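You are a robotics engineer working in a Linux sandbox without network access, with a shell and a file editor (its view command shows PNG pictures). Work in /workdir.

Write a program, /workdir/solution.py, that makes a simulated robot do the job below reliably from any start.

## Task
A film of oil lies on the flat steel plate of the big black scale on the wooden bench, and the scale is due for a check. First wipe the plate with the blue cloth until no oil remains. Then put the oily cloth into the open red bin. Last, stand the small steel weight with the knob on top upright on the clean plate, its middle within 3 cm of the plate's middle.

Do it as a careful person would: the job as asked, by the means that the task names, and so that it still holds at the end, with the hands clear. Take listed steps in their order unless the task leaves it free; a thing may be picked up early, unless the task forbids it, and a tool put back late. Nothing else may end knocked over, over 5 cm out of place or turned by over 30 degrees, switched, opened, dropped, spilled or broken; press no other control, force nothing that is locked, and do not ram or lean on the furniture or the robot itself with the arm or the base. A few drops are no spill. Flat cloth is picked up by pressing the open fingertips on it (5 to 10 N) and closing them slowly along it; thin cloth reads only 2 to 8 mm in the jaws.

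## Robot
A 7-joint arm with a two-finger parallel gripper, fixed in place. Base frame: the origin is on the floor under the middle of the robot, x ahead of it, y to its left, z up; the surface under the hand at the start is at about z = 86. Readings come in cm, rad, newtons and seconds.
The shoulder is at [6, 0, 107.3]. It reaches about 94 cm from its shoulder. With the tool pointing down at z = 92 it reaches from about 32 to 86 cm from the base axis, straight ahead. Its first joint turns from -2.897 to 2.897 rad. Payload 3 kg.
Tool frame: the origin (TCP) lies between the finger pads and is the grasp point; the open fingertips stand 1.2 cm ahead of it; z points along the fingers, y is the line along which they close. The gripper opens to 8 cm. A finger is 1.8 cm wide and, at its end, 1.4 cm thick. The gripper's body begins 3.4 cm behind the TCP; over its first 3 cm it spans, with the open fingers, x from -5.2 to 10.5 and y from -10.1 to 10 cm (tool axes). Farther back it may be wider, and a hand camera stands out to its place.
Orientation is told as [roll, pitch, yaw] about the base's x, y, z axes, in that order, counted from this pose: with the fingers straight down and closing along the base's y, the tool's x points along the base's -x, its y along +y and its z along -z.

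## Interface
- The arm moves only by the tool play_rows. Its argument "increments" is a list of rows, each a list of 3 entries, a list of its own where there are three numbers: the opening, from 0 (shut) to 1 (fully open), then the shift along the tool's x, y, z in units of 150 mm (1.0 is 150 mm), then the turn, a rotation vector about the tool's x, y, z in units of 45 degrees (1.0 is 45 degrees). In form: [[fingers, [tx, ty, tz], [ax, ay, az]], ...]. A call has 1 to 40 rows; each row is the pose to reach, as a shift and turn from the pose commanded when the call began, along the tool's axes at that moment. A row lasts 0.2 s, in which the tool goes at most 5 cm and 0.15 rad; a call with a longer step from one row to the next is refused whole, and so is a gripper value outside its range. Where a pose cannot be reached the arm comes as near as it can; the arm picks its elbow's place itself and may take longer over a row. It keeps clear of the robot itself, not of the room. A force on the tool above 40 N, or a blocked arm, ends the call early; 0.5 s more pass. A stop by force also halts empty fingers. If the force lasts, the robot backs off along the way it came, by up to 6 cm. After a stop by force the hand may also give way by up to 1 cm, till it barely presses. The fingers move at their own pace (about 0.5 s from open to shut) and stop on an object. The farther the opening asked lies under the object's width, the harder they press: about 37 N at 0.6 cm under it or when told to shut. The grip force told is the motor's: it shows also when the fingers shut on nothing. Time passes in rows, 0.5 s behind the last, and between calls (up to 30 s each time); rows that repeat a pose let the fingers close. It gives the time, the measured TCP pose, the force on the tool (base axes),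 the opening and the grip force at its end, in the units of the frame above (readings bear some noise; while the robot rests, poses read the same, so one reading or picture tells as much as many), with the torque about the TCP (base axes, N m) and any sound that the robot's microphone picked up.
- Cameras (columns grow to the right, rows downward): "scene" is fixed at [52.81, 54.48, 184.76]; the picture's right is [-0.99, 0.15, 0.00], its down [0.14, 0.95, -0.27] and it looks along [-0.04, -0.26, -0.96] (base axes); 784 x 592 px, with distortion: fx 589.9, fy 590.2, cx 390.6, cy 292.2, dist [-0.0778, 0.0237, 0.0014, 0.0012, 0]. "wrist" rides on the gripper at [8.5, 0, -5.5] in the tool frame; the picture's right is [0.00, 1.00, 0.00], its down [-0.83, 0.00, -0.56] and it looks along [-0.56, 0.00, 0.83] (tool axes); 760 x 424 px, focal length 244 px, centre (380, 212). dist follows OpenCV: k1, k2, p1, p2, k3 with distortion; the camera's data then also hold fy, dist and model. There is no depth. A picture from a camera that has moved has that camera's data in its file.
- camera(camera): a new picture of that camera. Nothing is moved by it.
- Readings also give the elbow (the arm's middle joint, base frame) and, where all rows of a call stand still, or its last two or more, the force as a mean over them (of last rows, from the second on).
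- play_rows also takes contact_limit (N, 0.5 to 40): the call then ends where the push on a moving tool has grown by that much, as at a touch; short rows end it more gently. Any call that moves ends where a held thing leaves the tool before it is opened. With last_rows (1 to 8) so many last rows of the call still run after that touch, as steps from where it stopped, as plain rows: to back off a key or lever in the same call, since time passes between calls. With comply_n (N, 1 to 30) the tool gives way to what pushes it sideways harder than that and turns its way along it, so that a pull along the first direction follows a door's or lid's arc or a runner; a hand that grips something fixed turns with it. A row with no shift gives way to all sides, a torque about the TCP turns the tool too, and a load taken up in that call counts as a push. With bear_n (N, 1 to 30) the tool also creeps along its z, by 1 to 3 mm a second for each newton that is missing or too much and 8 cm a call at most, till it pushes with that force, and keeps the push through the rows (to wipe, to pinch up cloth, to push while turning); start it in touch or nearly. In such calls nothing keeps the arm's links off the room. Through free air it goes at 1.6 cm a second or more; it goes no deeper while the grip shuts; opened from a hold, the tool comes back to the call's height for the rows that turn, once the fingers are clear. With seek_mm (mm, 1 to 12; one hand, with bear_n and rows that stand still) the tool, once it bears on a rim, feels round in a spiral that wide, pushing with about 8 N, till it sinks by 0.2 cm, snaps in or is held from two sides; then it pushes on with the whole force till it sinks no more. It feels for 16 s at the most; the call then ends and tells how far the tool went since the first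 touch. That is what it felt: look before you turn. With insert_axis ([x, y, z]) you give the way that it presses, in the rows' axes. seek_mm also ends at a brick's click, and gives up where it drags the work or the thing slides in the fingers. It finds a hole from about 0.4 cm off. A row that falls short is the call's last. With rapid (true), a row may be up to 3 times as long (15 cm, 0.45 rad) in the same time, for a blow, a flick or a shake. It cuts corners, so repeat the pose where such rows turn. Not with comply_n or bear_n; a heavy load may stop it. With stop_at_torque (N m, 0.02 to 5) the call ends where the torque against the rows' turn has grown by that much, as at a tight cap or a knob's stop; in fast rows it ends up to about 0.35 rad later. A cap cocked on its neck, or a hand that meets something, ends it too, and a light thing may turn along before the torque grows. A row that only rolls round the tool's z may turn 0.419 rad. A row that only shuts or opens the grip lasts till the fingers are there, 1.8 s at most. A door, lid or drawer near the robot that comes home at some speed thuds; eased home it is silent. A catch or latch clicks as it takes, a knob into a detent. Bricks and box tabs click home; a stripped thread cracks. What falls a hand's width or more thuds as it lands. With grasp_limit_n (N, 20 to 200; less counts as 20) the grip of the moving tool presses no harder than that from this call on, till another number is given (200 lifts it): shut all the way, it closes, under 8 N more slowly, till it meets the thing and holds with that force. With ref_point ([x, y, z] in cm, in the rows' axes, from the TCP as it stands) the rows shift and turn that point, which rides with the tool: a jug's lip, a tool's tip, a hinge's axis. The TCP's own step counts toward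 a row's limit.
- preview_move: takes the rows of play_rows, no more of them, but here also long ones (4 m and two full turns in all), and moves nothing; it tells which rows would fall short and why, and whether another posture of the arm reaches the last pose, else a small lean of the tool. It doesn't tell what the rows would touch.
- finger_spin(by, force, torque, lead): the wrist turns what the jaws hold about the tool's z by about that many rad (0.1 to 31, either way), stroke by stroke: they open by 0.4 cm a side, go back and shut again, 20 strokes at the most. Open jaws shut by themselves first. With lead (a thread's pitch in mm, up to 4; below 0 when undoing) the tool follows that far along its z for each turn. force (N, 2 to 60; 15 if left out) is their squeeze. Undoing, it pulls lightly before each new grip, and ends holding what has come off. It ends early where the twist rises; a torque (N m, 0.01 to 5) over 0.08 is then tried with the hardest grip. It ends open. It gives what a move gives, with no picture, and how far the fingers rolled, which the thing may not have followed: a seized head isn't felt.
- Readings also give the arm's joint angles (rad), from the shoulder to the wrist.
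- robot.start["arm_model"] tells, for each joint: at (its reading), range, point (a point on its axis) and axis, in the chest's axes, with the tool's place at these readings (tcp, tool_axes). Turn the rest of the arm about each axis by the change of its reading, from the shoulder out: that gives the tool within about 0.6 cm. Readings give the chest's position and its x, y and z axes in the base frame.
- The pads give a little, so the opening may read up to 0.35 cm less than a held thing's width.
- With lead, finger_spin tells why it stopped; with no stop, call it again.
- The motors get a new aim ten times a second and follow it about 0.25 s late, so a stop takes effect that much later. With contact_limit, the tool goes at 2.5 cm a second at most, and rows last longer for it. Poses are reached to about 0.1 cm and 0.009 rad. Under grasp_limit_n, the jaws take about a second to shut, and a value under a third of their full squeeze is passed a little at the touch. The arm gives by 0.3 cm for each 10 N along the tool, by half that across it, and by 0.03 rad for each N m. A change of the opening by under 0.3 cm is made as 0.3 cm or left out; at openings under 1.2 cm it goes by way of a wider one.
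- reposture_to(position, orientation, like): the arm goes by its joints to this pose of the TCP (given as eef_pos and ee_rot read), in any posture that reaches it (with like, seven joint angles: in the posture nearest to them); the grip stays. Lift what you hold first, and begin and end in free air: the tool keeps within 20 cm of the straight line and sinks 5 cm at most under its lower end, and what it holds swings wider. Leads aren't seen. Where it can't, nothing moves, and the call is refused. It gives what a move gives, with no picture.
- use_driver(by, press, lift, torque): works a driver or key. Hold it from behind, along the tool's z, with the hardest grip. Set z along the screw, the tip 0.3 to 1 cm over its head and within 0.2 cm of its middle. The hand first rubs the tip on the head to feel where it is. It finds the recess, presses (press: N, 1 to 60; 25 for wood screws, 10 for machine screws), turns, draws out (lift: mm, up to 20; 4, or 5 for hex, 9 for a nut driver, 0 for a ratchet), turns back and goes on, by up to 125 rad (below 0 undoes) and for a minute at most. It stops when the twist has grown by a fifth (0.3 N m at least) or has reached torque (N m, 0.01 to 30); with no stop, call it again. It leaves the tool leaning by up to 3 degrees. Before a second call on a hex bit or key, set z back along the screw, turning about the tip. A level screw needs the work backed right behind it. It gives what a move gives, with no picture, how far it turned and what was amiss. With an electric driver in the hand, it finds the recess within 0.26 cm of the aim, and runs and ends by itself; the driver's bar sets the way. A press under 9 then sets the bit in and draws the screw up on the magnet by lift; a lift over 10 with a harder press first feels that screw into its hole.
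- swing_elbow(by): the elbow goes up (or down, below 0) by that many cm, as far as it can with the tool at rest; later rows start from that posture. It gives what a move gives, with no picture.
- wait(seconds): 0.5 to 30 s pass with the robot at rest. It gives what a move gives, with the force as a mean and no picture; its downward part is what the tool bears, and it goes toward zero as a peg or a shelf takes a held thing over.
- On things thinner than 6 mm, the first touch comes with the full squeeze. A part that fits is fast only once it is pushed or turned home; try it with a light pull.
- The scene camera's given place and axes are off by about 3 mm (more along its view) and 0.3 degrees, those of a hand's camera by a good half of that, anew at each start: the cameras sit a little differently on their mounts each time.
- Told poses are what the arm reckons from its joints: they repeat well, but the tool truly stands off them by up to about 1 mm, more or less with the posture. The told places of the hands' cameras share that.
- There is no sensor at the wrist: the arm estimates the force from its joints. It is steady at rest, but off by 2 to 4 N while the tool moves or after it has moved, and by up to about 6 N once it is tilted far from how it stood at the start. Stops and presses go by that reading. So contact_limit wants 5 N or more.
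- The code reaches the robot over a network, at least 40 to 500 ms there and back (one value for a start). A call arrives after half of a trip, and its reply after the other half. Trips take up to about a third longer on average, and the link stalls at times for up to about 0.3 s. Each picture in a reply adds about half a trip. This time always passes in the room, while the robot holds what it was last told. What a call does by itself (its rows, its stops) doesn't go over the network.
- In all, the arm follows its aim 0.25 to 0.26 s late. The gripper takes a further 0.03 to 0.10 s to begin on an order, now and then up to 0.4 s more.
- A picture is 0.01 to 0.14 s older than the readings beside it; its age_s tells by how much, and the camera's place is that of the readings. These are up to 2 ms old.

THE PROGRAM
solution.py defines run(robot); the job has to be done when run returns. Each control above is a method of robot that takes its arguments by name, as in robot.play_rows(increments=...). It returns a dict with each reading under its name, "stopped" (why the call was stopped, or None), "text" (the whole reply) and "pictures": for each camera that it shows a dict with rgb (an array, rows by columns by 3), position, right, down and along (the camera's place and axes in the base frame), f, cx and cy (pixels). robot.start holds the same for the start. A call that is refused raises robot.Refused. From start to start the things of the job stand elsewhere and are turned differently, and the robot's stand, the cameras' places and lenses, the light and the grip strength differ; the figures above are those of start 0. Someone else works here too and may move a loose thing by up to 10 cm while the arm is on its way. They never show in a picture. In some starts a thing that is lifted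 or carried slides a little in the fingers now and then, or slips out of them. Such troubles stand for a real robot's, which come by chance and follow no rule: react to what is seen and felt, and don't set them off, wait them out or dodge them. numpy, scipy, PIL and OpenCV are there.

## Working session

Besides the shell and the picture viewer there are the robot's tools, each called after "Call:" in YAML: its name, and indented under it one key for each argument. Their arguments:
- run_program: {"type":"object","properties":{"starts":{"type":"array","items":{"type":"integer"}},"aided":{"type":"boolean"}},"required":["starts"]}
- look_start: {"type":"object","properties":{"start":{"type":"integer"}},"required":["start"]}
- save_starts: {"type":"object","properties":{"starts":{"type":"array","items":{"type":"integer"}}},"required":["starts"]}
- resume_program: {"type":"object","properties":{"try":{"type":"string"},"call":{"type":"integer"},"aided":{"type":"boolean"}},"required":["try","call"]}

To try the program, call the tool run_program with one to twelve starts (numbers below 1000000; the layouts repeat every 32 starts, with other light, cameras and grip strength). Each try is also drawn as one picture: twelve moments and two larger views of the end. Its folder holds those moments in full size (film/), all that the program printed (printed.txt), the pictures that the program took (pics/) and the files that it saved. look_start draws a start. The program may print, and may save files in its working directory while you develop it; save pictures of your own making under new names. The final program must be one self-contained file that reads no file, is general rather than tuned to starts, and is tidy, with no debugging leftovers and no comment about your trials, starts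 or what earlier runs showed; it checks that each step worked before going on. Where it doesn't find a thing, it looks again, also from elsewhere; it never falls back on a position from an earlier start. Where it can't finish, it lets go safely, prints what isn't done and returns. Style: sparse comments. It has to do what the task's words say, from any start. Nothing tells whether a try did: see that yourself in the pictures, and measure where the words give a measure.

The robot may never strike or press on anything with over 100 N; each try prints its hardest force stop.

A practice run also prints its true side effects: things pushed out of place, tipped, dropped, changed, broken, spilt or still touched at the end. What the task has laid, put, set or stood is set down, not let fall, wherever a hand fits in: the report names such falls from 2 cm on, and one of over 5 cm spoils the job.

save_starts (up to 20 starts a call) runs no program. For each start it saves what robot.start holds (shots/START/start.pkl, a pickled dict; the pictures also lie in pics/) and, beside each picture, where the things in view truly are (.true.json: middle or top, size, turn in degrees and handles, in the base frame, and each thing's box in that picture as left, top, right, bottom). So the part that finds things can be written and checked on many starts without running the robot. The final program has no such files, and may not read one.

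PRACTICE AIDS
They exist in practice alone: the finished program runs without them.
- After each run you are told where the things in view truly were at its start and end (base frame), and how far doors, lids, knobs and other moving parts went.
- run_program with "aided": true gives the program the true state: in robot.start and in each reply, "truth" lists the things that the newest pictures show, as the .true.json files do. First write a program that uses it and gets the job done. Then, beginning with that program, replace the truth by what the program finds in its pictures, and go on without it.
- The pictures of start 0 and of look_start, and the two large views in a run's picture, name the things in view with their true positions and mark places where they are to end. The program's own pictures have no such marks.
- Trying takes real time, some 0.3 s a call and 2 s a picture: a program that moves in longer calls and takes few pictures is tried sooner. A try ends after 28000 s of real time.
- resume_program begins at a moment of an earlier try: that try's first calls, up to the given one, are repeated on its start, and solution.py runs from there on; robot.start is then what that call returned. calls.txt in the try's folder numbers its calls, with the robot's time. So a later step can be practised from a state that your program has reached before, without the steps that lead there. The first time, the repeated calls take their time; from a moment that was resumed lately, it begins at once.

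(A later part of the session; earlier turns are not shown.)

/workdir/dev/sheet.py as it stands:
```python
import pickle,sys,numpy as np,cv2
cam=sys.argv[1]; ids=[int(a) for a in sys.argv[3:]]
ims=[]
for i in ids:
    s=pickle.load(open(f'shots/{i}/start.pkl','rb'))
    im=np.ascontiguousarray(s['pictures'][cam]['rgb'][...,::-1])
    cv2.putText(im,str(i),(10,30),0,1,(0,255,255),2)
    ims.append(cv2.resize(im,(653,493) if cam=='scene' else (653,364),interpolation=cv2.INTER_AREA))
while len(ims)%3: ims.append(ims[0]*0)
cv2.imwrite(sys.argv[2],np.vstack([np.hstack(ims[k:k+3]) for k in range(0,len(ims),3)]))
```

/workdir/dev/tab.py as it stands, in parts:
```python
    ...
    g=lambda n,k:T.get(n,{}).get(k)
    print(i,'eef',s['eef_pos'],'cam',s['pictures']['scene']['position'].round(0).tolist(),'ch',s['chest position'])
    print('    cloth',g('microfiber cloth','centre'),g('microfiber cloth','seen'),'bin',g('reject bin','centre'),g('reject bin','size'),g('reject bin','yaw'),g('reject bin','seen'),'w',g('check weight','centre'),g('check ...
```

View /workdir/out/a.png

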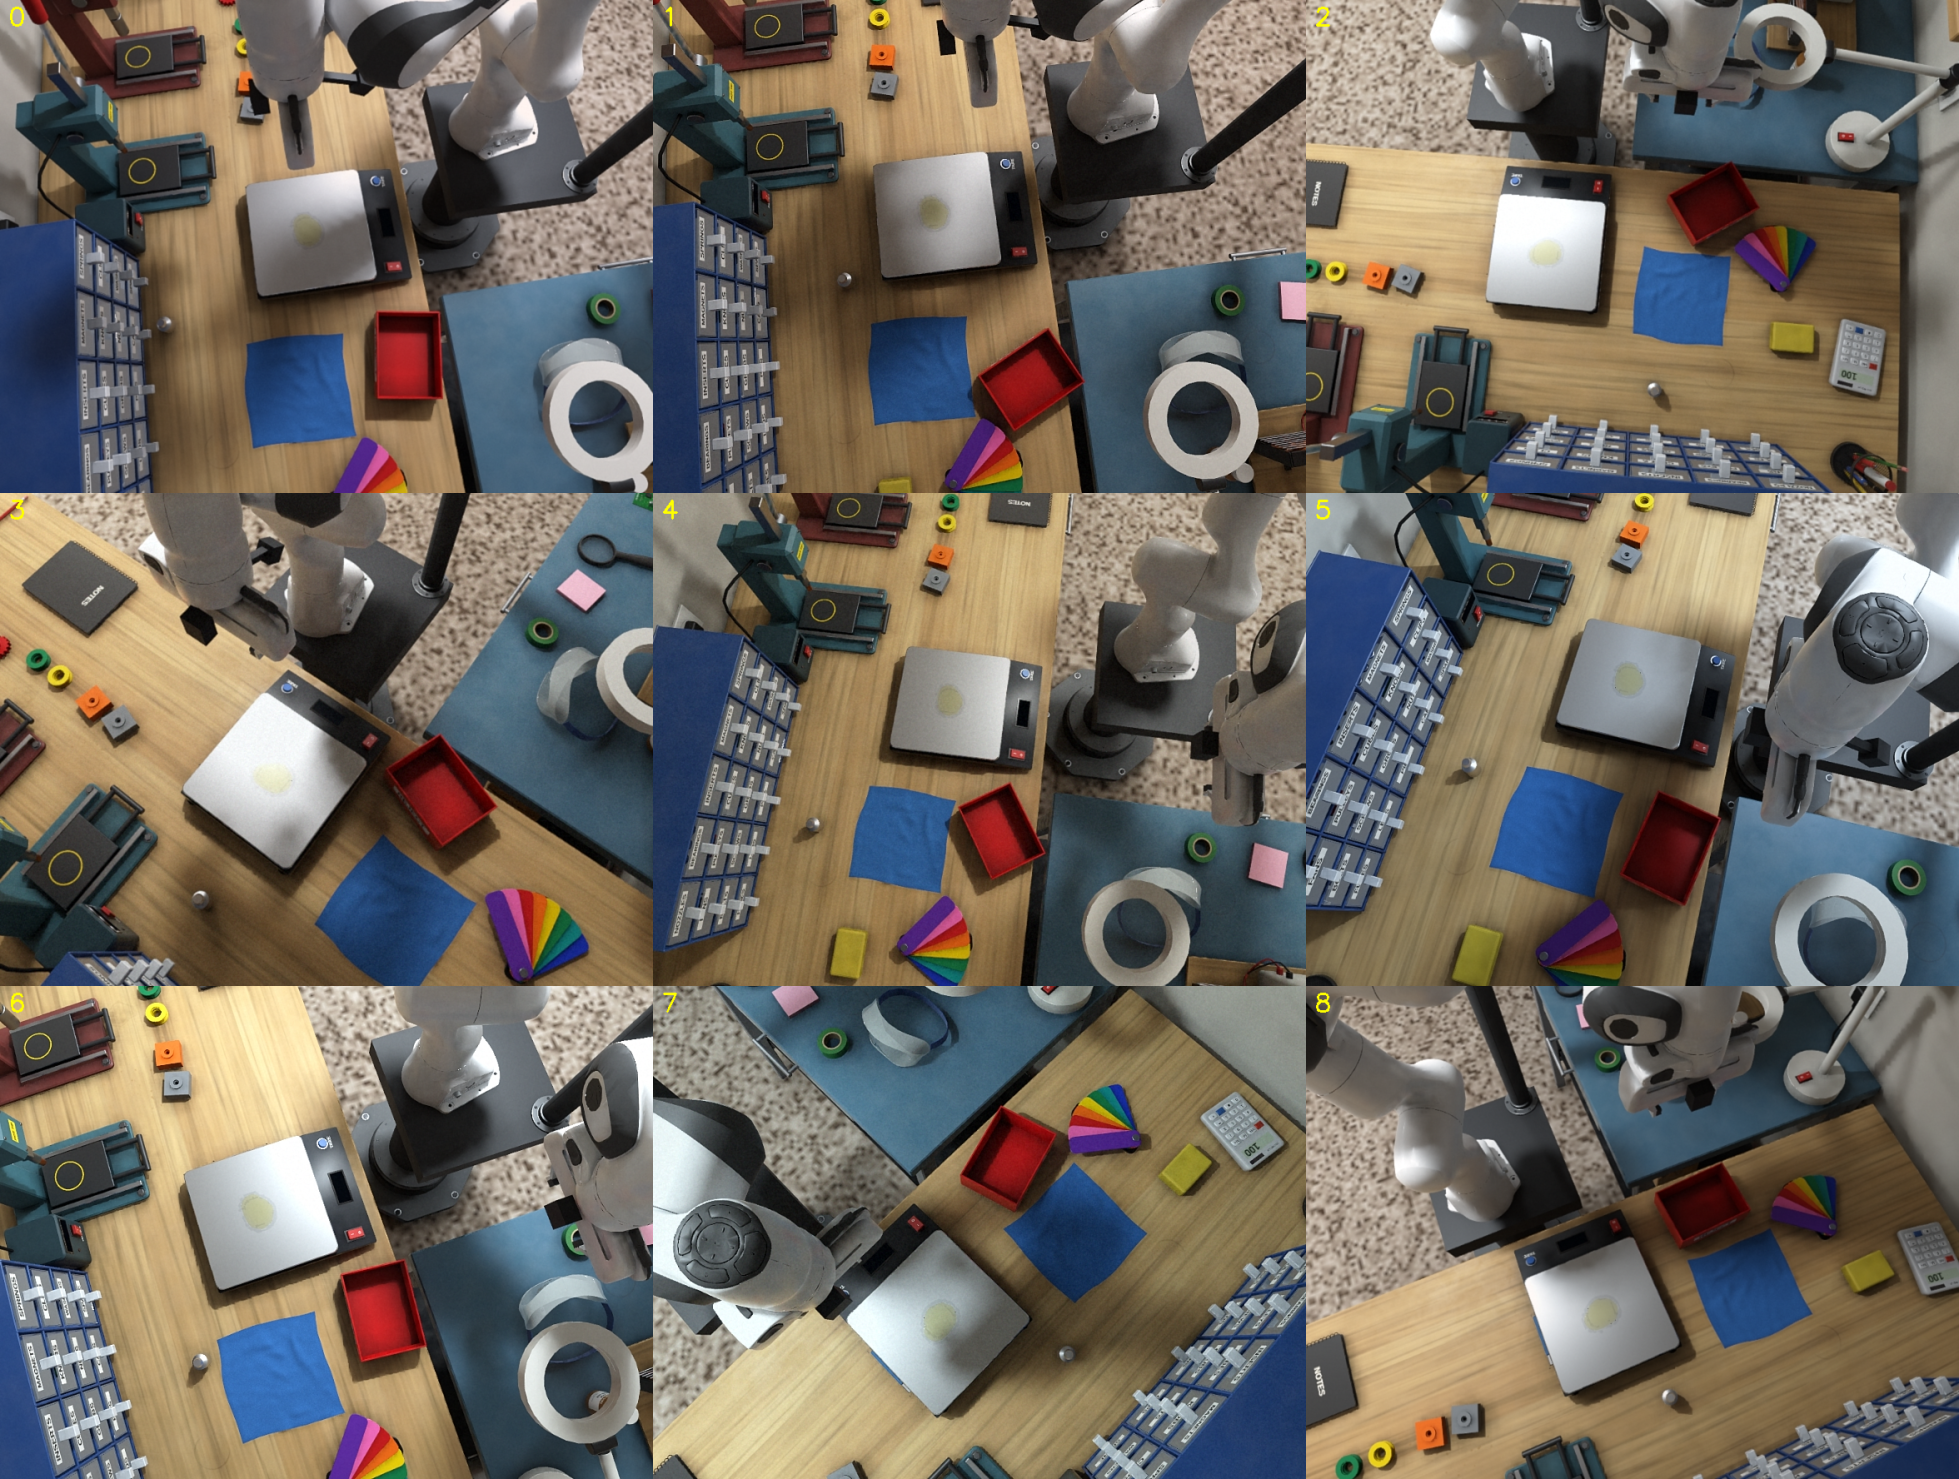

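View /workdir/out/b.png

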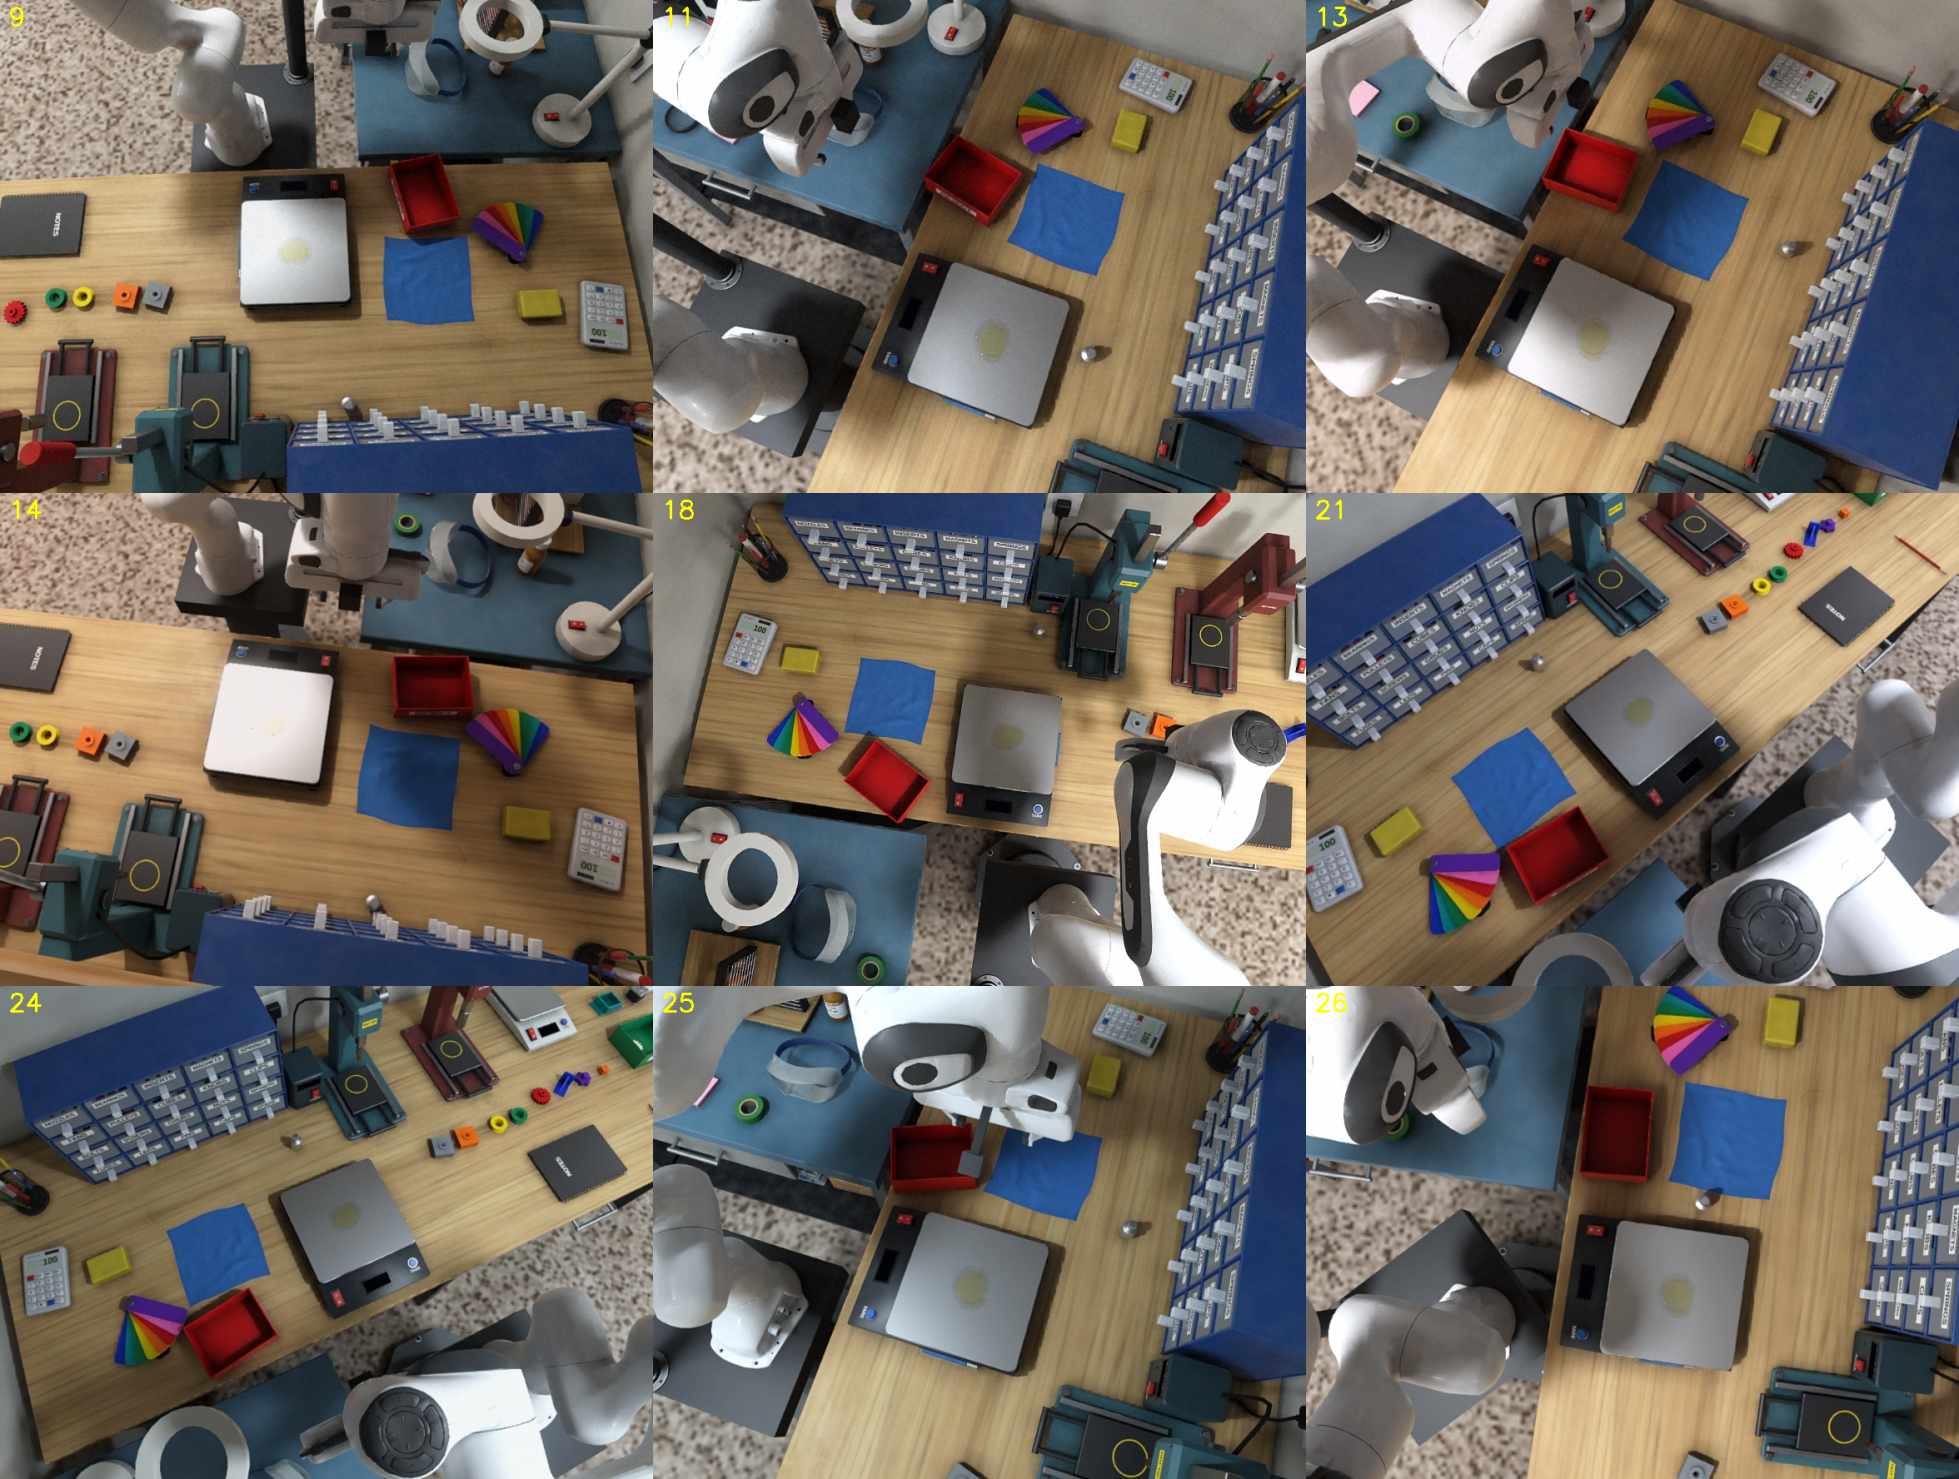

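```bash
cd /workdir; cat > dev/common.py <<'E'
import pickle,json,numpy as np,cv2,glob
def load(i):
    s=pickle.load(open(f'/workdir/shots/{i}/start.pkl','rb'))
    T={}
    for c in ('scene','wrist'):
        for t in json.load(open(f'/workdir/shots/{i}/pics/000_{c}.true.json'))['things']:
            T.setdefault(t['name'],t)
    return s,T
def loadpic(path):
    p=json.load(open(path.replace('.png','.json')))
    for k in ('position','right','down','along','dist'):
        if k in p: p[k]=np.array(p[k],float)
    p['rgb']=np.ascontiguousarray(cv2.imread(path)[...,::-1])
    return p
def project(p,X):
    d=np.asarray(X,float)-p['position']
    z=d@p['along']; z=np.where(z>1e-3,z,np.nan)
    x=d@p['right']/z; y=d@p['down']/z
    if 'dist' in p:
        k1,k2,p1,p2,k3=p['dist']; r=x*x+y*y
        g=1+k1*r+k2*r*r+k3*r**3
        x,y=x*g+2*p1*x*y+p2*(r+2*x*x), y*g+p1*(r+2*y*y)+2*p2*x*y
    return np.stack([p['f']*x+p['cx'],p.get('fy',p['f'])*y+p['cy']],-1)
def room(T):
    pan=T['postal scale pan top']; a=np.radians(pan['yaw']+90)
    return np.array(pan['top'][:2]),np.array([[np.cos(a),-np.sin(a)],[np.sin(a),np.cos(a)]])
def ortho(p,o,R,xr,yr,z,res):
    xs=np.arange(xr[0],xr[1],res); ys=np.arange(yr[1],yr[0],-res)
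    X,Y=np.meshgrid(xs,ys)
    P=np.stack([X,Y],-1)@R.T+o
    uv=np.nan_to_num(project(p,np.dstack([P,np.full(X.shape,z)])),nan=-9).astype(np.float32)
    return cv2.remap(p['rgb'],uv[...,0],uv[...,1],cv2.INTER_CUBIC)
E
cat > dev/o1.py <<'E'
from common import *
ims=[]
for i in (18,21):
    s,T=load(i); o,R=room(T)
    im=ortho(s['pictures']['scene'],o,R,(-50,60),(-45,85),86,0.125)[...,::-1].copy()
    for x in range(-50,60,10):
        cv2.line(im,(int((x+50)*8),0),(int((x+50)*8),2000),(255,255,255),1); cv2.putText(im,str(x),(int((x+50)*8),12),0,.5,(0,255,255),1)
    for y in range(-40,85,10):
        cv2.line(im,(0,int((85-y)*8)),(2000,int((85-y)*8)),(255,255,255),1); cv2.putText(im,str(y),(0,int((85-y)*8)),0,.5,(0,255,255),1)
    for j in range(32):
        s2,T2=load(j); o2,R2=room(T2)
        for n,c in (('check weight',(0,0,255)),('reject bin',(0,255,0))):
            w=(np.array(T2[n]['centre'][:2])-o2)@R2
            q=(int((w[0]+50)*8),int((85-w[1])*8))
            cv2.circle(im,q,4,c,-1); cv2.putText(im,str(j),q,0,.45,(0,0,0),1)
        w=(-o2)@R2;q=(int((w[0]+50)*8),int((85-w[1])*8));cv2.circle(im,q,4,(255,0,0),-1)
    ims.append(im)
cv2.imwrite('/workdir/out/a.png',np.hstack(ims))
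E
cd dev; python3 o1.py; cd ..; python3 dev/sheet.py wrist out/b.png 1 3 7 10 14 15 19 22 23 28 29 30
```

```text
(no output)
```

View /workdir/out/a.png

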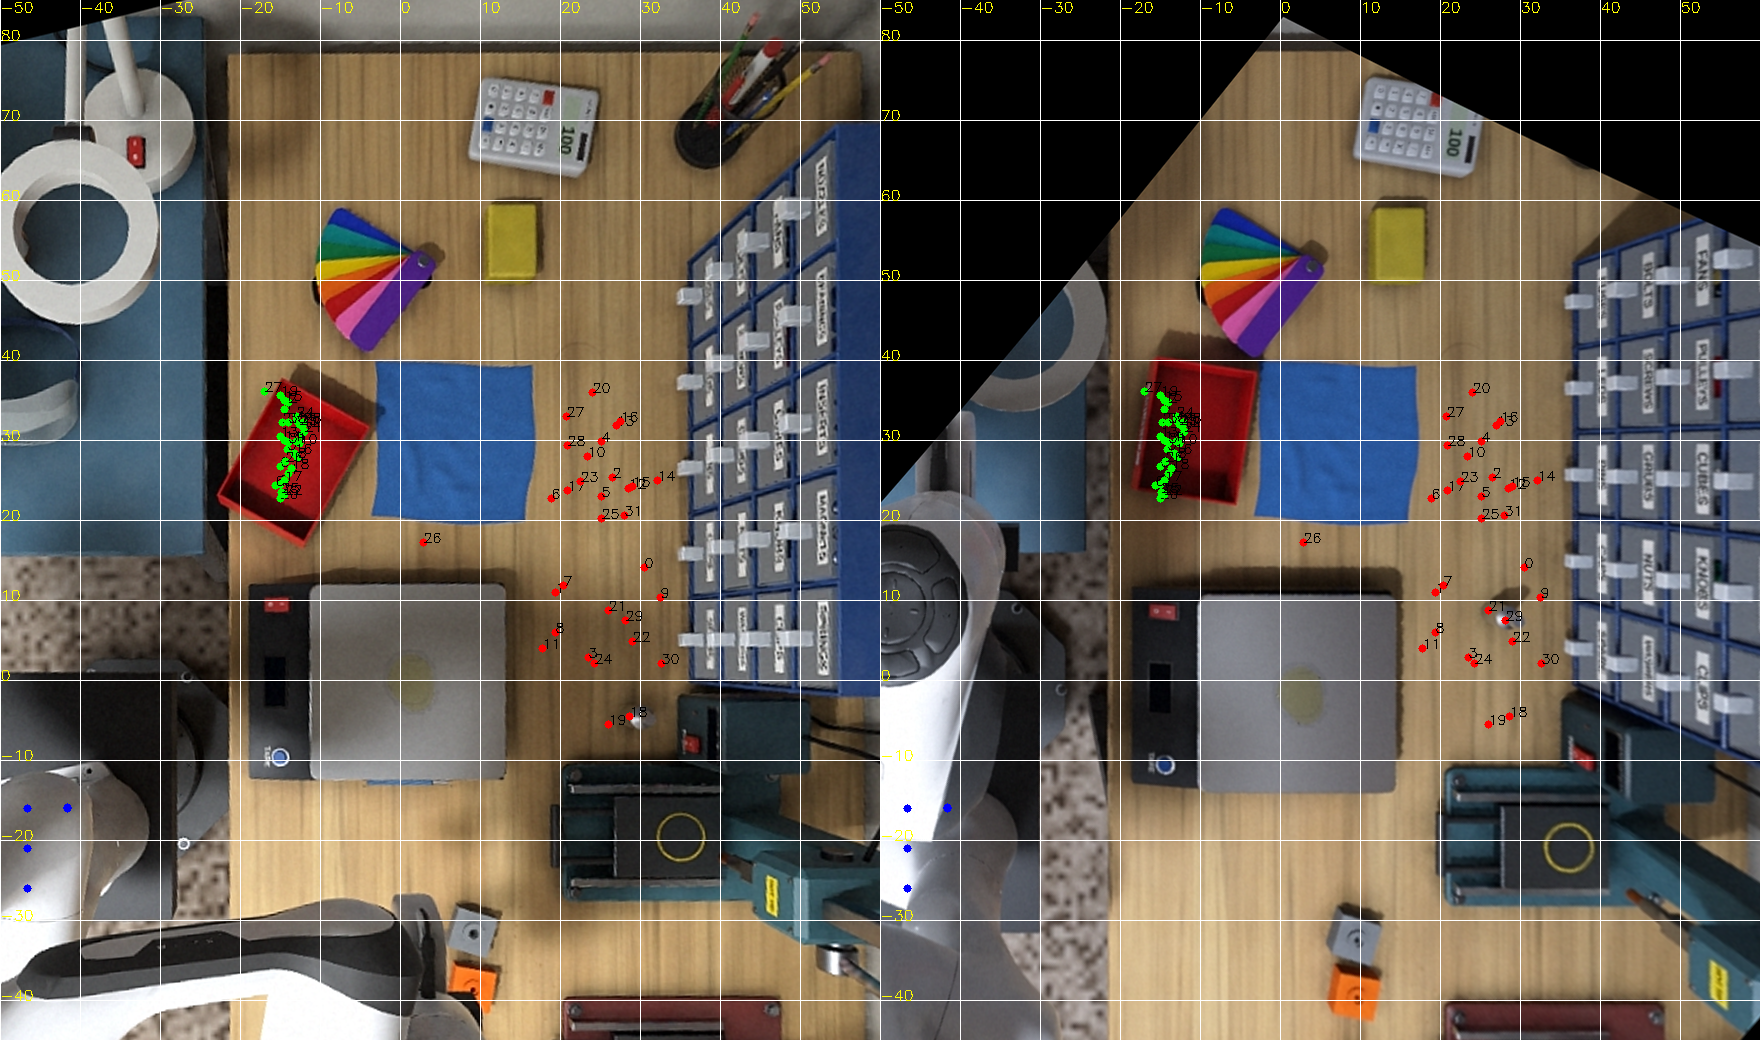

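View /workdir/out/b.png

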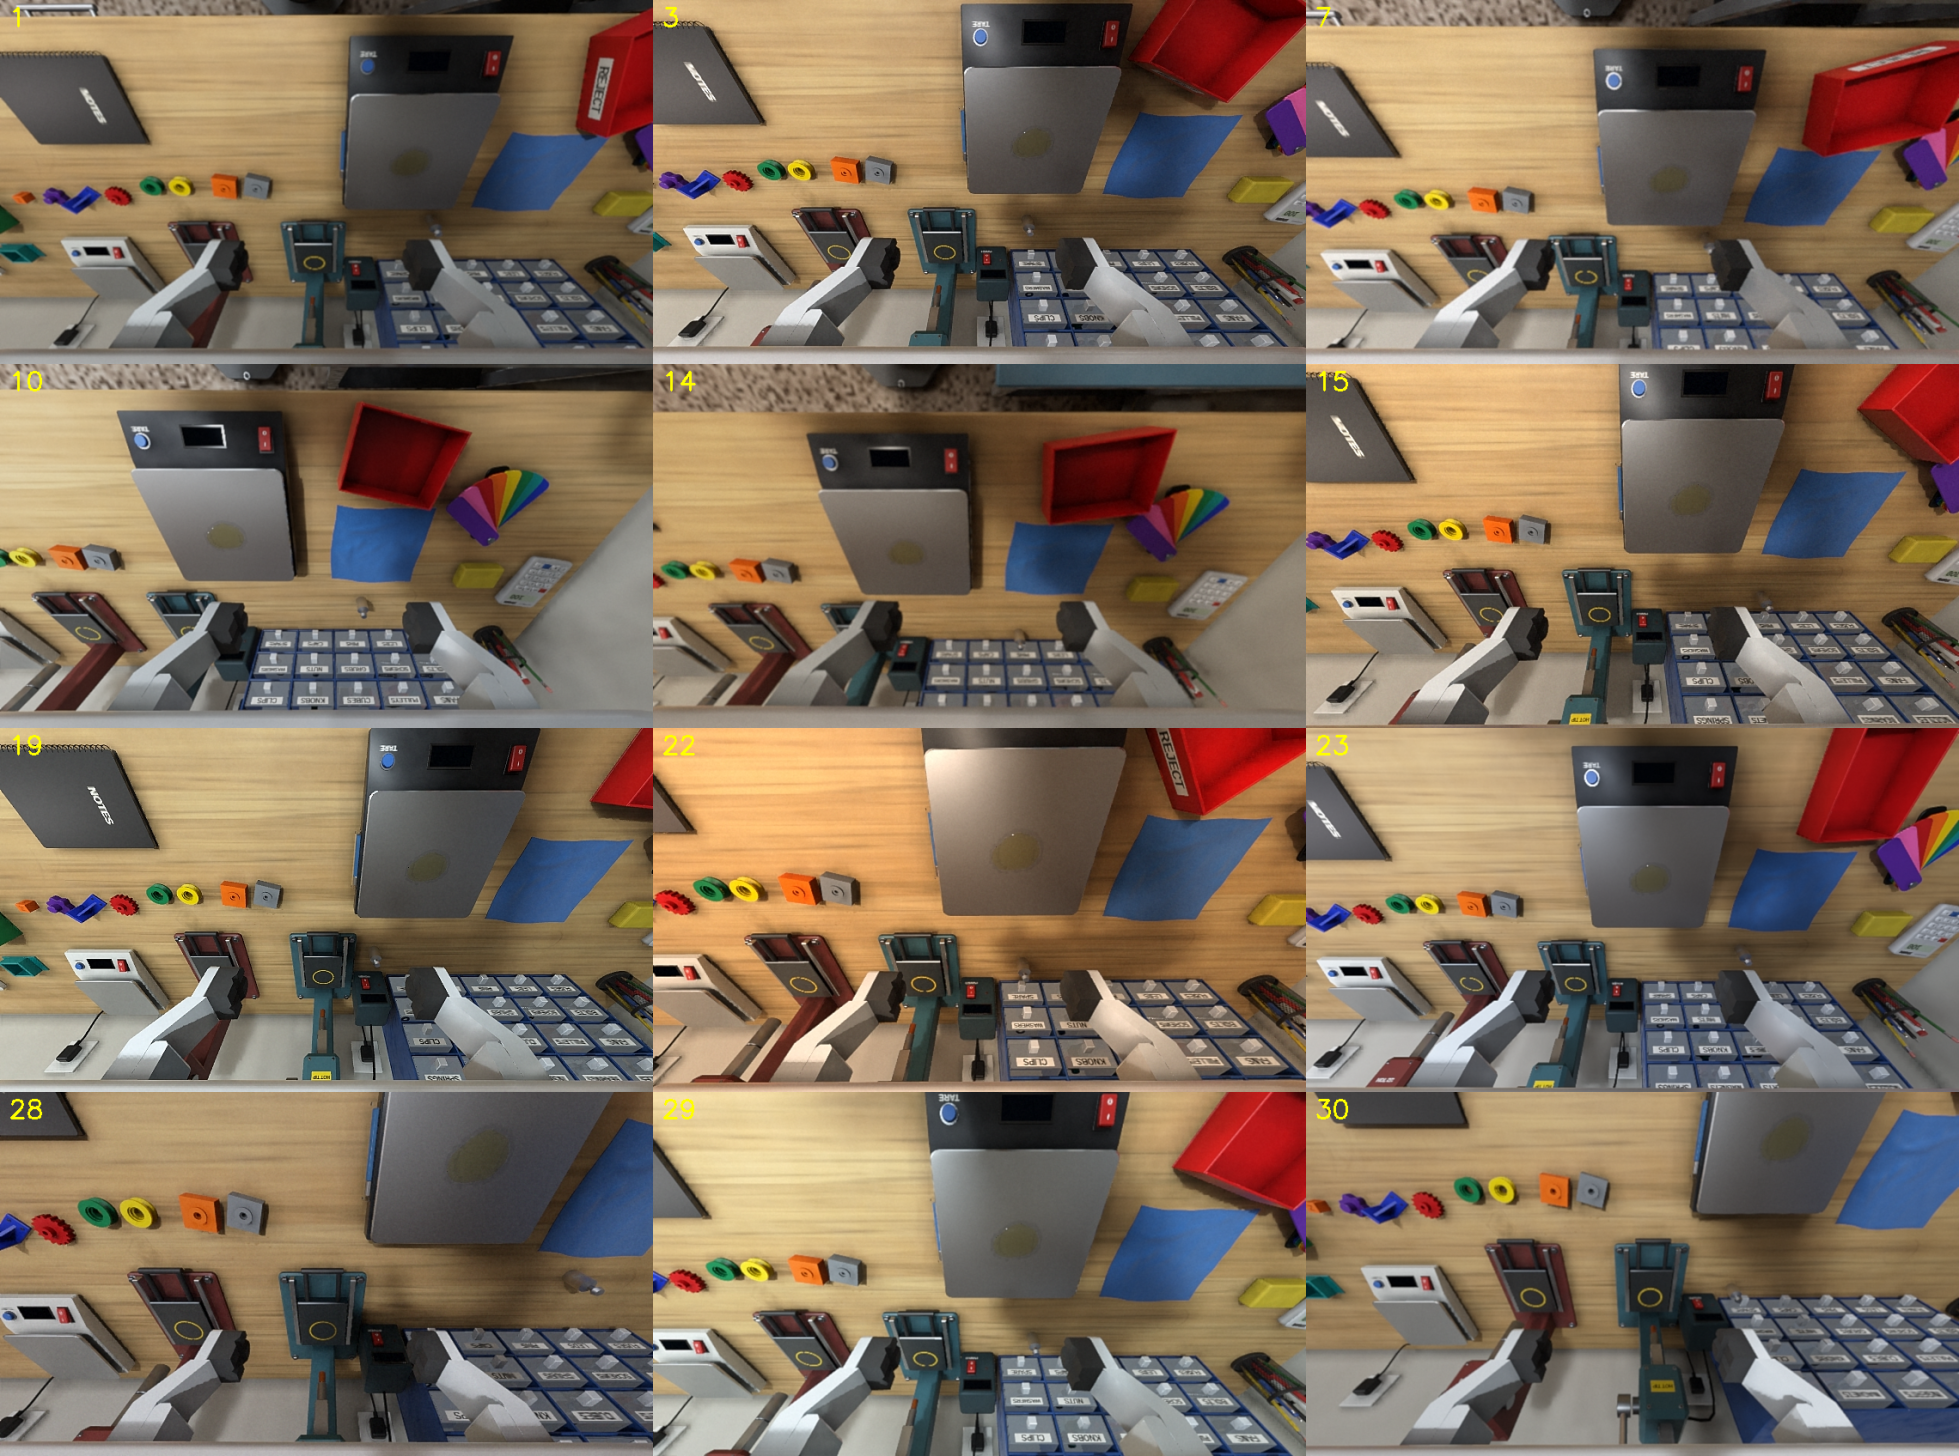

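```bash
cd /workdir; cat > dev/lib0.py <<'E'
import numpy as np, cv2, pickle
from scipy.spatial.transform import Rotation as Rot
R0=np.diag([-1.,1.,-1.])
def down(yaw=0.,lean=0.,roll=0.):
    return Rot.from_euler('z',yaw).as_matrix()@Rot.from_euler('y',-lean).as_matrix()@Rot.from_euler('x',roll).as_matrix()@R0
class Arm:
    def __init__(s,robot):
        s.robot=robot; s.last=robot.start; s.grip=1.0; s.truth={}; s.note(robot.start,'start')
    def note(s,r,tag):
        if 'eef_pos' in r: s.last=r
        tr=r.get('truth')
        if tr:
            for t in (tr['things'] if isinstance(tr,dict) else tr): s.truth[t['name']]=t
        print(tag,'t',r.get('time_s'),'p',r.get('eef_pos'),'rot',r.get('ee_rot'),'F',r.get('force'),'gap',r.get('finger_gap'),r.get('gripper_force'),'stop',r.get('stopped'),list(r.get('pictures',{})))
        return r
    @property
    def p(s): return np.array(s.last['eef_pos'],float)
    @property
    def R(s): return Rot.from_euler('xyz',s.last['ee_rot']).as_matrix()@R0
    def rows(s,pts,step=4.0,turn=0.13):
        p0,Ra=s.p,s.R; pa,Rp=p0,Ra; out=[]
        for p,R in pts:
            p=np.array(p,float); R=Rp if R is None else R
            w=Rot.from_matrix(Rp.T@R).as_rotvec()
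            n=max(1,int(np.ceil(max(np.linalg.norm(p-pa)/step,np.linalg.norm(w)/turn))))
            for k in range(1,n+1):
                q=pa+(p-pa)*k/n; Q=Rp@Rot.from_rotvec(w*k/n).as_matrix()
                out.append([s.grip,(Ra.T@(q-p0)/15).tolist(),(Rot.from_matrix(Ra.T@Q).as_rotvec()/(np.pi/4)).tolist()])
            pa,Rp=p,R
        return out
    def path(s,pts,step=4.0,turn=0.13,**kw):
        return s.note(s.robot.play_rows(increments=s.rows(pts,step,turn),**kw),'path')
    def go(s,p,R=None,step=4.0,turn=0.13,**kw): return s.path([(p,R)],step,turn,**kw)
    def fingers(s,gs,**kw):
        s.grip=gs[-1]
        return s.note(s.robot.play_rows(increments=[[g,[0,0,0],[0,0,0]] for g in gs],**kw),'fingers')
    def look(s,c): return s.note(s.robot.camera(camera=c),'cam')['pictures'][c]
E
cat > dev/e1.py <<'E'
def run(robot):
    a=Arm(robot)
    c=np.array(a.truth['microfiber cloth']['centre']); pan=np.array(a.truth['postal scale pan top']['top']); b=a.truth['reject bin']
    a.go([pan[0],pan[1],106],down()); print(a.last['text'])
    a.look('wrist')
    a.go([c[0],c[1],106],down())
    a.go([c[0],c[1],89],down())
    a.look('wrist');a.look('scene')
    a.go([c[0],c[1],86],down(),step=.4,contact_limit=6); print(a.last['text'])
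    a.fingers([1.]*4,bear_n=7); print(a.last['text'])
    a.fingers(list(np.linspace(1,0,14))+[0,0],bear_n=7); print(a.last['text'])
    a.look('wrist');a.look('scene')
    a.go([c[0],c[1],110],down(),step=2)
    a.look('wrist');a.look('scene')
    a.go([pan[0],pan[1],110],down())
    a.look('wrist');a.look('scene')
    a.go([pan[0],pan[1],95],down(),step=2)
    a.go([pan[0],pan[1],90],down(),step=.4,contact_limit=6); print(a.last['text'])
    a.look('wrist');a.look('scene')
    z=a.p[2]
    a.path([([pan[0]+4,pan[1],z],None),([pan[0]-4,pan[1],z],None),([pan[0],pan[1],z],None)],step=1,bear_n=7); print(a.last['text'])
    a.go([pan[0],pan[1],112],down(),step=2)
    a.look('wrist');a.look('scene')
    a.go([b['centre'][0],b['centre'][1],112],down())
    a.look('wrist');a.look('scene')
    a.go([b['centre'][0],b['centre'][1],90],down(),step=1.5)
    a.look('wrist');a.look('scene')
    a.fingers([.3,.5,.6,.6])
    a.go([b['centre'][0],b['centre'][1],106],down(),step=2)
    a.look('wrist');a.look('scene')
    a.go([pan[0],pan[1],106],down())
    a.look('wrist');a.look('scene')
    a.go([pan[0]+2,pan[1],99],down())
    a.look('wrist')
E
cat dev/lib0.py dev/e1.py > solution.py
```

```text
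(no output)
```

Call:
run_program:
  starts: [0]
  aided: true

```text
start 0: the program ran to its end; ended at 69 s after 40 calls; force stops 0; side effects: none; picture: runs/003_start0/film.png
truly, at the start (base frame, cm): microfiber cloth middle [58.2, 55.8, 86.1], its own corners [[48.4, 66.1, 86.2], [47.9, 46.6, 86.1], [67.1, 45.9, 86.1], [68.1, 65.5, 86.1]], 100% lying open; reject bin middle [36.6, 52.7, 88.7], turned 81.0 degrees; check weight middle [82.2, 40.1, 88.7], turned -180.0 degrees; postal scale pan top top [51.6, 26.0, 91.2], turned -90.0 degrees; postal scale pan middle [51.6, 26.0, 90.9], slid to 0.0 (shut -0.1, open 0.9); postal scale middle [48.1, 25.5, 87.7], turned -90.0 degrees; insert press ram middle [85.0, 7.0, 113.6], slid to -0.0 (shut -0.2, open 7.2); postal scale tare button middle [36.3, 16.8, 89.1], slid to -0.0 (shut 0.0, open 0.2); insert press lever middle [85.9, 1.2, 124.7], turned to -0.0 degrees (shut 0.0, open 75.0); postal scale power switch middle [36.1, 35.4, 89.2], turned to -9.0 degrees (shut -9.0, open 9.0); sensor housing middle [60.0, -5.0, 87.2], turned -107.0 degrees
truly, at the end (base frame, cm): microfiber cloth middle [37.0, 53.0, 88.6], its own corners [[32.5, 58.3, 86.4], [30.0, 47.4, 87.5], [41.8, 46.9, 92.1], [40.9, 57.0, 86.4]], 27% lying open; reject bin middle [36.6, 52.7, 88.7], turned 81.0 degrees; check weight middle [82.2, 40.1, 88.7], turned -180.0 degrees; postal scale pan top top [51.6, 26.0, 91.2], turned -90.0 degrees; postal scale pan middle [51.6, 26.0, 90.9], slid to 0.0 (shut -0.1, open 0.9); postal scale middle [48.1, 25.6, 87.7], turned -90.0 degrees; postal scale power switch middle [36.1, 35.4, 89.2], turned to -9.0 degrees (shut -9.0, open 9.0); sensor housing middle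 [60.0, -5.0, 87.2], turned -107.0 degrees; insert press power switch middle [85.6, 18.5, 90.8], turned to -9.0 degrees (shut -9.0, open 9.0); insert press sliding jig middle [82.7, 7.0, 88.2], slid to 0.0 (shut 0.0, open 10.0); insert press ram middle [85.0, 7.0, 113.6], slid to -0.0 (shut -0.2, open 7.2); sensor housing middle [60.0, -12.0, 87.2], turned -101.0 degrees; star knob middle [91.5, 41.5, 101.8], turned -6.0 degrees; hardware cabinet clips drawer middle [95.2, 31.0, 102.0], slid to 0.0 (shut 0.0, open 12.5); hardware cabinet washers drawer middle [95.2, 31.0, 95.2], slid to 0.0 (shut 0.0, open 12.5); hardware cabinet springs drawer middle [95.2, 31.0, 108.8], slid to 0.0 (shut 0.0, open 12.5)
truly, parts that move: postal scale pan slides from -1 (shut) to 9 (open) mm: 0 at the start, 0 to 0.5 on the way, 0 at the end; insert press ram slides from -2 (shut) to 72 (open) mm: -0 at the start, -0 to -0 on the way, -0 at the end; postal scale tare button slides from 0 (shut) to 2 (open) mm: -0 at the start, -0 to -0 on the way, -0 at the end; insert press lever turns from 0 (shut) to 75 (open) degrees: -0 at the start, -0 to -0 on the way, -0 at the end; postal scale power switch turns from -9 (shut) to 9 (open) degrees: -9 at the start, -9 to -9 on the way, -9 at the end; insert press power switch turns from -9 (shut) to 9 (open) degrees: -9 at the start, -9 to -9 on the way, -9 at the end; insert press sliding jig slides from 0 (shut) to 100 (open) mm: 0 at the start, 0 to 0 on the way, 0 at the end; hardware cabinet springs drawer slides from 0 (shut) to 125 (open) mm: 0 at the start, 0 to 0 on the way, 0 at the end
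532]
elbow: [17.09, 5.8, 137.49]
joints allow a turn about the tool's z of: [1.571, -4.189]
chest position: [0.02, 0.01, 107.32]
chest axes: [[1.0, 0.0, 0.0], [0.0, 1.0, 0.0], [0.0, 0.0, 1.0]]
stopped in row 8: the force on the tool changed by as much as was asked; the commanded pose now lies on the row's line, as far along as the tool got
cam t None p None rot None F None gap None None stop None ['wrist']
cam t None p None rot None F None gap None None stop None ['scene']
path t 41.5 p [51.5, 26.04, 92.81] rot [0.002, 0.004, 0.002] F [-1.4, 2.3, 5.7] gap 0.73 9.7 stop None []
time_s: 41.5
eef_pos: [51.5, 26.04, 92.81]
ee_rot: [0.002, 0.004, 0.002]
force: [-1.4, 2.3, 5.7]
torque: [-0.4, 0.15, 0.0]
finger_gap: 0.73
gripper_force: 9.7
joint angles: [0.396, 0.14, 0.122, 2.3, -0.021, 0.705, 0.532]
elbow: [17.09, 5.8, 137.49]
joints allow a turn about the tool's z of: [1.571, -4.189]
chest position: [0.01, 0.01, 107.32]
chest axes: [[1.0, 0.0, 0.0001], [0.0, 1.0, 0.0], [-0.0001, 0.0, 1.0]]
path t 44.4 p [51.57, 26.0, 111.79] rot [0.002, 0.004, 0.002] F [-0.5, 2.5, 0.3] gap 0.73 9.2 stop None []
cam t None p None rot None F None gap None None stop None ['wrist']
cam t None p None rot None F None gap None None stop None ['scene']
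path t 47.8 p [36.7, 52.75, 111.88] rot [-0.007, -0.007, -0.003] F [0.9, 1.4, 0.8] gap 0.73 9.1 stop None []
cam t None p None rot None F None gap None None stop None ['wrist']
cam t None p None rot None F None gap None None stop None ['scene']
path t 52.5 p [36.57, 52.8, 89.96] rot [0.003, 0.002, -0.004] F [0.2, 1.3, 1.0] gap 0.73 8.8 stop None []
cam t None p None rot None F None gap None None stop None ['wrist']
cam t None p None rot None F None gap None None stop None ['scene']
fingers t 60.0 p [36.57, 52.79, 89.99] rot [0.003, 0.002, -0.004] F [0.2, 1.4, 1.2] gap 4.82 0.1 stop None []
path t 62.7 p [36.63, 52.69, 105.89] rot [0.0, 0.002, 0.004] F [0.5, 1.4, 1.1] gap 4.82 0.1 stop None []
cam t None p None rot None F None gap None None stop None ['wrist']
cam t None p None rot None F None gap None None stop None ['scene']
path t 66.1 p [51.64, 25.97, 106.11] rot [0.005, 0.002, 0.006] F [0.4, 1.0, 0.2] gap 4.82 0.2 stop None []
cam t None p None rot None F None gap None None stop None ['wrist']
cam t None p None rot None F None gap None None stop None ['scene']
path t 68.3 p [53.58, 25.93, 99.0] rot [-0.009, -0.003, -0.002] F [0.1, 2.3, 1.6] gap 4.82 0.0 stop None []
cam t None p None rot None F None gap None None stop None ['wrist']
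```

```bash
cd /workdir; ls runs/003_start0 runs/003_start0/*/; grep -v '^\(time_s\|eef_pos\|ee_rot\|force\|torque\|finger_gap\|gripper_force\|joint\|elbow\|chest\|cam\)' runs/003_start0/printed.txt | head -30; head -20 runs/003_start0/calls.txt
```

```text
runs/003_start0:
calls.txt
film
film.png
pics
printed.txt
solution.py

runs/003_start0/film/:
00_0s.png
01_6s.png
02_23s.png
03_23s.png
04_31s.png
05_37s.png
06_44s.png
07_45s.png
08_53s.png
09_60s.png
10_67s.png
11_69s.png

runs/003_start0/pics/:
000_scene.json
000_scene.png
000_wrist.json
000_wrist.png
002_wrist.json
002_wrist.png
006_wrist.json
006_wrist.png
007_scene.json
007_scene.png
012_wrist.json
012_wrist.png
013_scene.json
013_scene.png
015_wrist.json
015_wrist.png
016_scene.json
016_scene.png
018_wrist.json
018_wrist.png
019_scene.json
019_scene.png
023_wrist.json
023_wrist.png
024_scene.json
024_scene.png
028_wrist.json
028_wrist.png
029_scene.json
029_scene.png
031_wrist.json
031_wrist.png
032_scene.json
032_scene.png
034_wrist.json
034_wrist.png
035_scene.json
035_scene.png
039_wrist.json
039_wrist.png
040_scene.json
040_scene.png
042_wrist.json
042_wrist.png
043_scene.json
043_scene.png
045_wrist.json
045_wrist.png
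start t 0.0 p [51.74, 18.55, 122.46] rot [0.004, 0.002, -0.002] F [0.0, 0.0, 0.0] gap 8.01 0.0 stop None ['scene', 'wrist']
path t 1.7 p [51.59, 25.95, 106.05] rot [0.002, 0.0, -0.003] F [0.2, 2.1, 2.3] gap 8.01 0.0 stop None []
path t 4.5 p [58.19, 55.81, 105.9] rot [-0.002, 0.0, -0.002] F [1.0, 0.9, 1.9] gap 8.01 0.1 stop None []
path t 6.4 p [58.14, 55.86, 89.03] rot [-0.002, 0.002, 0.007] F [1.2, 0.8, 2.1] gap 8.01 0.0 stop None []
path t 9.6 p [58.17, 55.88, 87.39] rot [0.0, 0.0, 0.002] F [0.5, 2.2, 2.4] gap 8.01 0.1 stop stopped in row 7: the force on the tool changed by as much as was asked; the commanded pose now lies on the row's line, as far along as the tool got []
stopped in row 7: the force on the tool changed by as much as was asked; the commanded pose now lies on the row's line, as far along as the tool got
fingers t 11.2 p [58.18, 55.86, 87.37] rot [0.0, -0.002, 0.002] F [-0.5, 1.1, 8.2] gap 8.01 0.0 stop None []
mean force: [0.0, 1.72, 5.97]
fingers t 22.6 p [58.19, 55.8, 87.4] rot [0.005, -0.003, 0.002] F [0.2, 1.1, 6.9] gap 0.73 9.5 stop None []
mean force: [0.25, 0.98, 7.05]
path t 26.8 p [58.17, 55.87, 109.71] rot [-0.002, -0.001, 0.004] F [-0.4, 1.7, 0.6] gap 0.73 9.2 stop None []
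path t 30.6 p [51.44, 26.04, 110.08] rot [-0.002, -0.002, -0.007] F [1.4, 2.3, 0.6] gap 0.73 8.7 stop None []
path t 34.0 p [51.51, 26.04, 95.0] rot [0.0, 0.002, 0.0] F [0.9, 1.6, 3.1] gap 0.73 9.3 stop None []
path t 36.6 p [51.64, 25.99, 92.93] rot [0.002, 0.002, 0.0] F [0.3, 0.6, 4.2] gap 0.73 8.9 stop stopped in row 8: the force on the tool changed by as much as was asked; the commanded pose now lies on the row's line, as far along as the tool got []
stopped in row 8: the force on the tool changed by as much as was asked; the commanded pose now lies on the row's line, as far along as the tool got
path t 41.5 p [51.5, 26.04, 92.81] rot [0.002, 0.004, 0.002] F [-1.4, 2.3, 5.7] gap 0.73 9.7 stop None []
path t 44.4 p [51.57, 26.0, 111.79] rot [0.002, 0.004, 0.002] F [-0.5, 2.5, 0.3] gap 0.73 9.2 stop None []
path t 47.8 p [36.7, 52.75, 111.88] rot [-0.007, -0.007, -0.003] F [0.9, 1.4, 0.8] gap 0.73 9.1 stop None []
path t 52.5 p [36.57, 52.8, 89.96] rot [0.003, 0.002, -0.004] F [0.2, 1.3, 1.0] gap 0.73 8.8 stop None []
fingers t 60.0 p [36.57, 52.79, 89.99] rot [0.003, 0.002, -0.004] F [0.2, 1.4, 1.2] gap 4.82 0.1 stop None []
path t 62.7 p [36.63, 52.69, 105.89] rot [0.0, 0.002, 0.004] F [0.5, 1.4, 1.1] gap 4.82 0.1 stop None []
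path t 66.1 p [51.64, 25.97, 106.11] rot [0.005, 0.002, 0.006] F [0.4, 1.0, 0.2] gap 4.82 0.2 stop None []
path t 68.3 p [53.58, 25.93, 99.0] rot [-0.009, -0.003, -0.002] F [0.1, 2.3, 1.6] gap 4.82 0.0 stop None []
1 1.7 s play_rows
2 2.0 s camera
3 4.5 s play_rows
4 6.4 s play_rows
5 6.8 s camera
6 7.3 s camera
7 9.6 s play_rows
8 11.2 s play_rows
9 22.6 s play_rows
10 22.9 s camera
11 23.5 s camera
12 26.8 s play_rows
13 27.2 s camera
14 27.7 s camera
15 30.6 s play_rows
16 31.0 s camera
17 31.4 s camera
18 34.0 s play_rows
19 36.6 s play_rows
20 36.9 s camera
```

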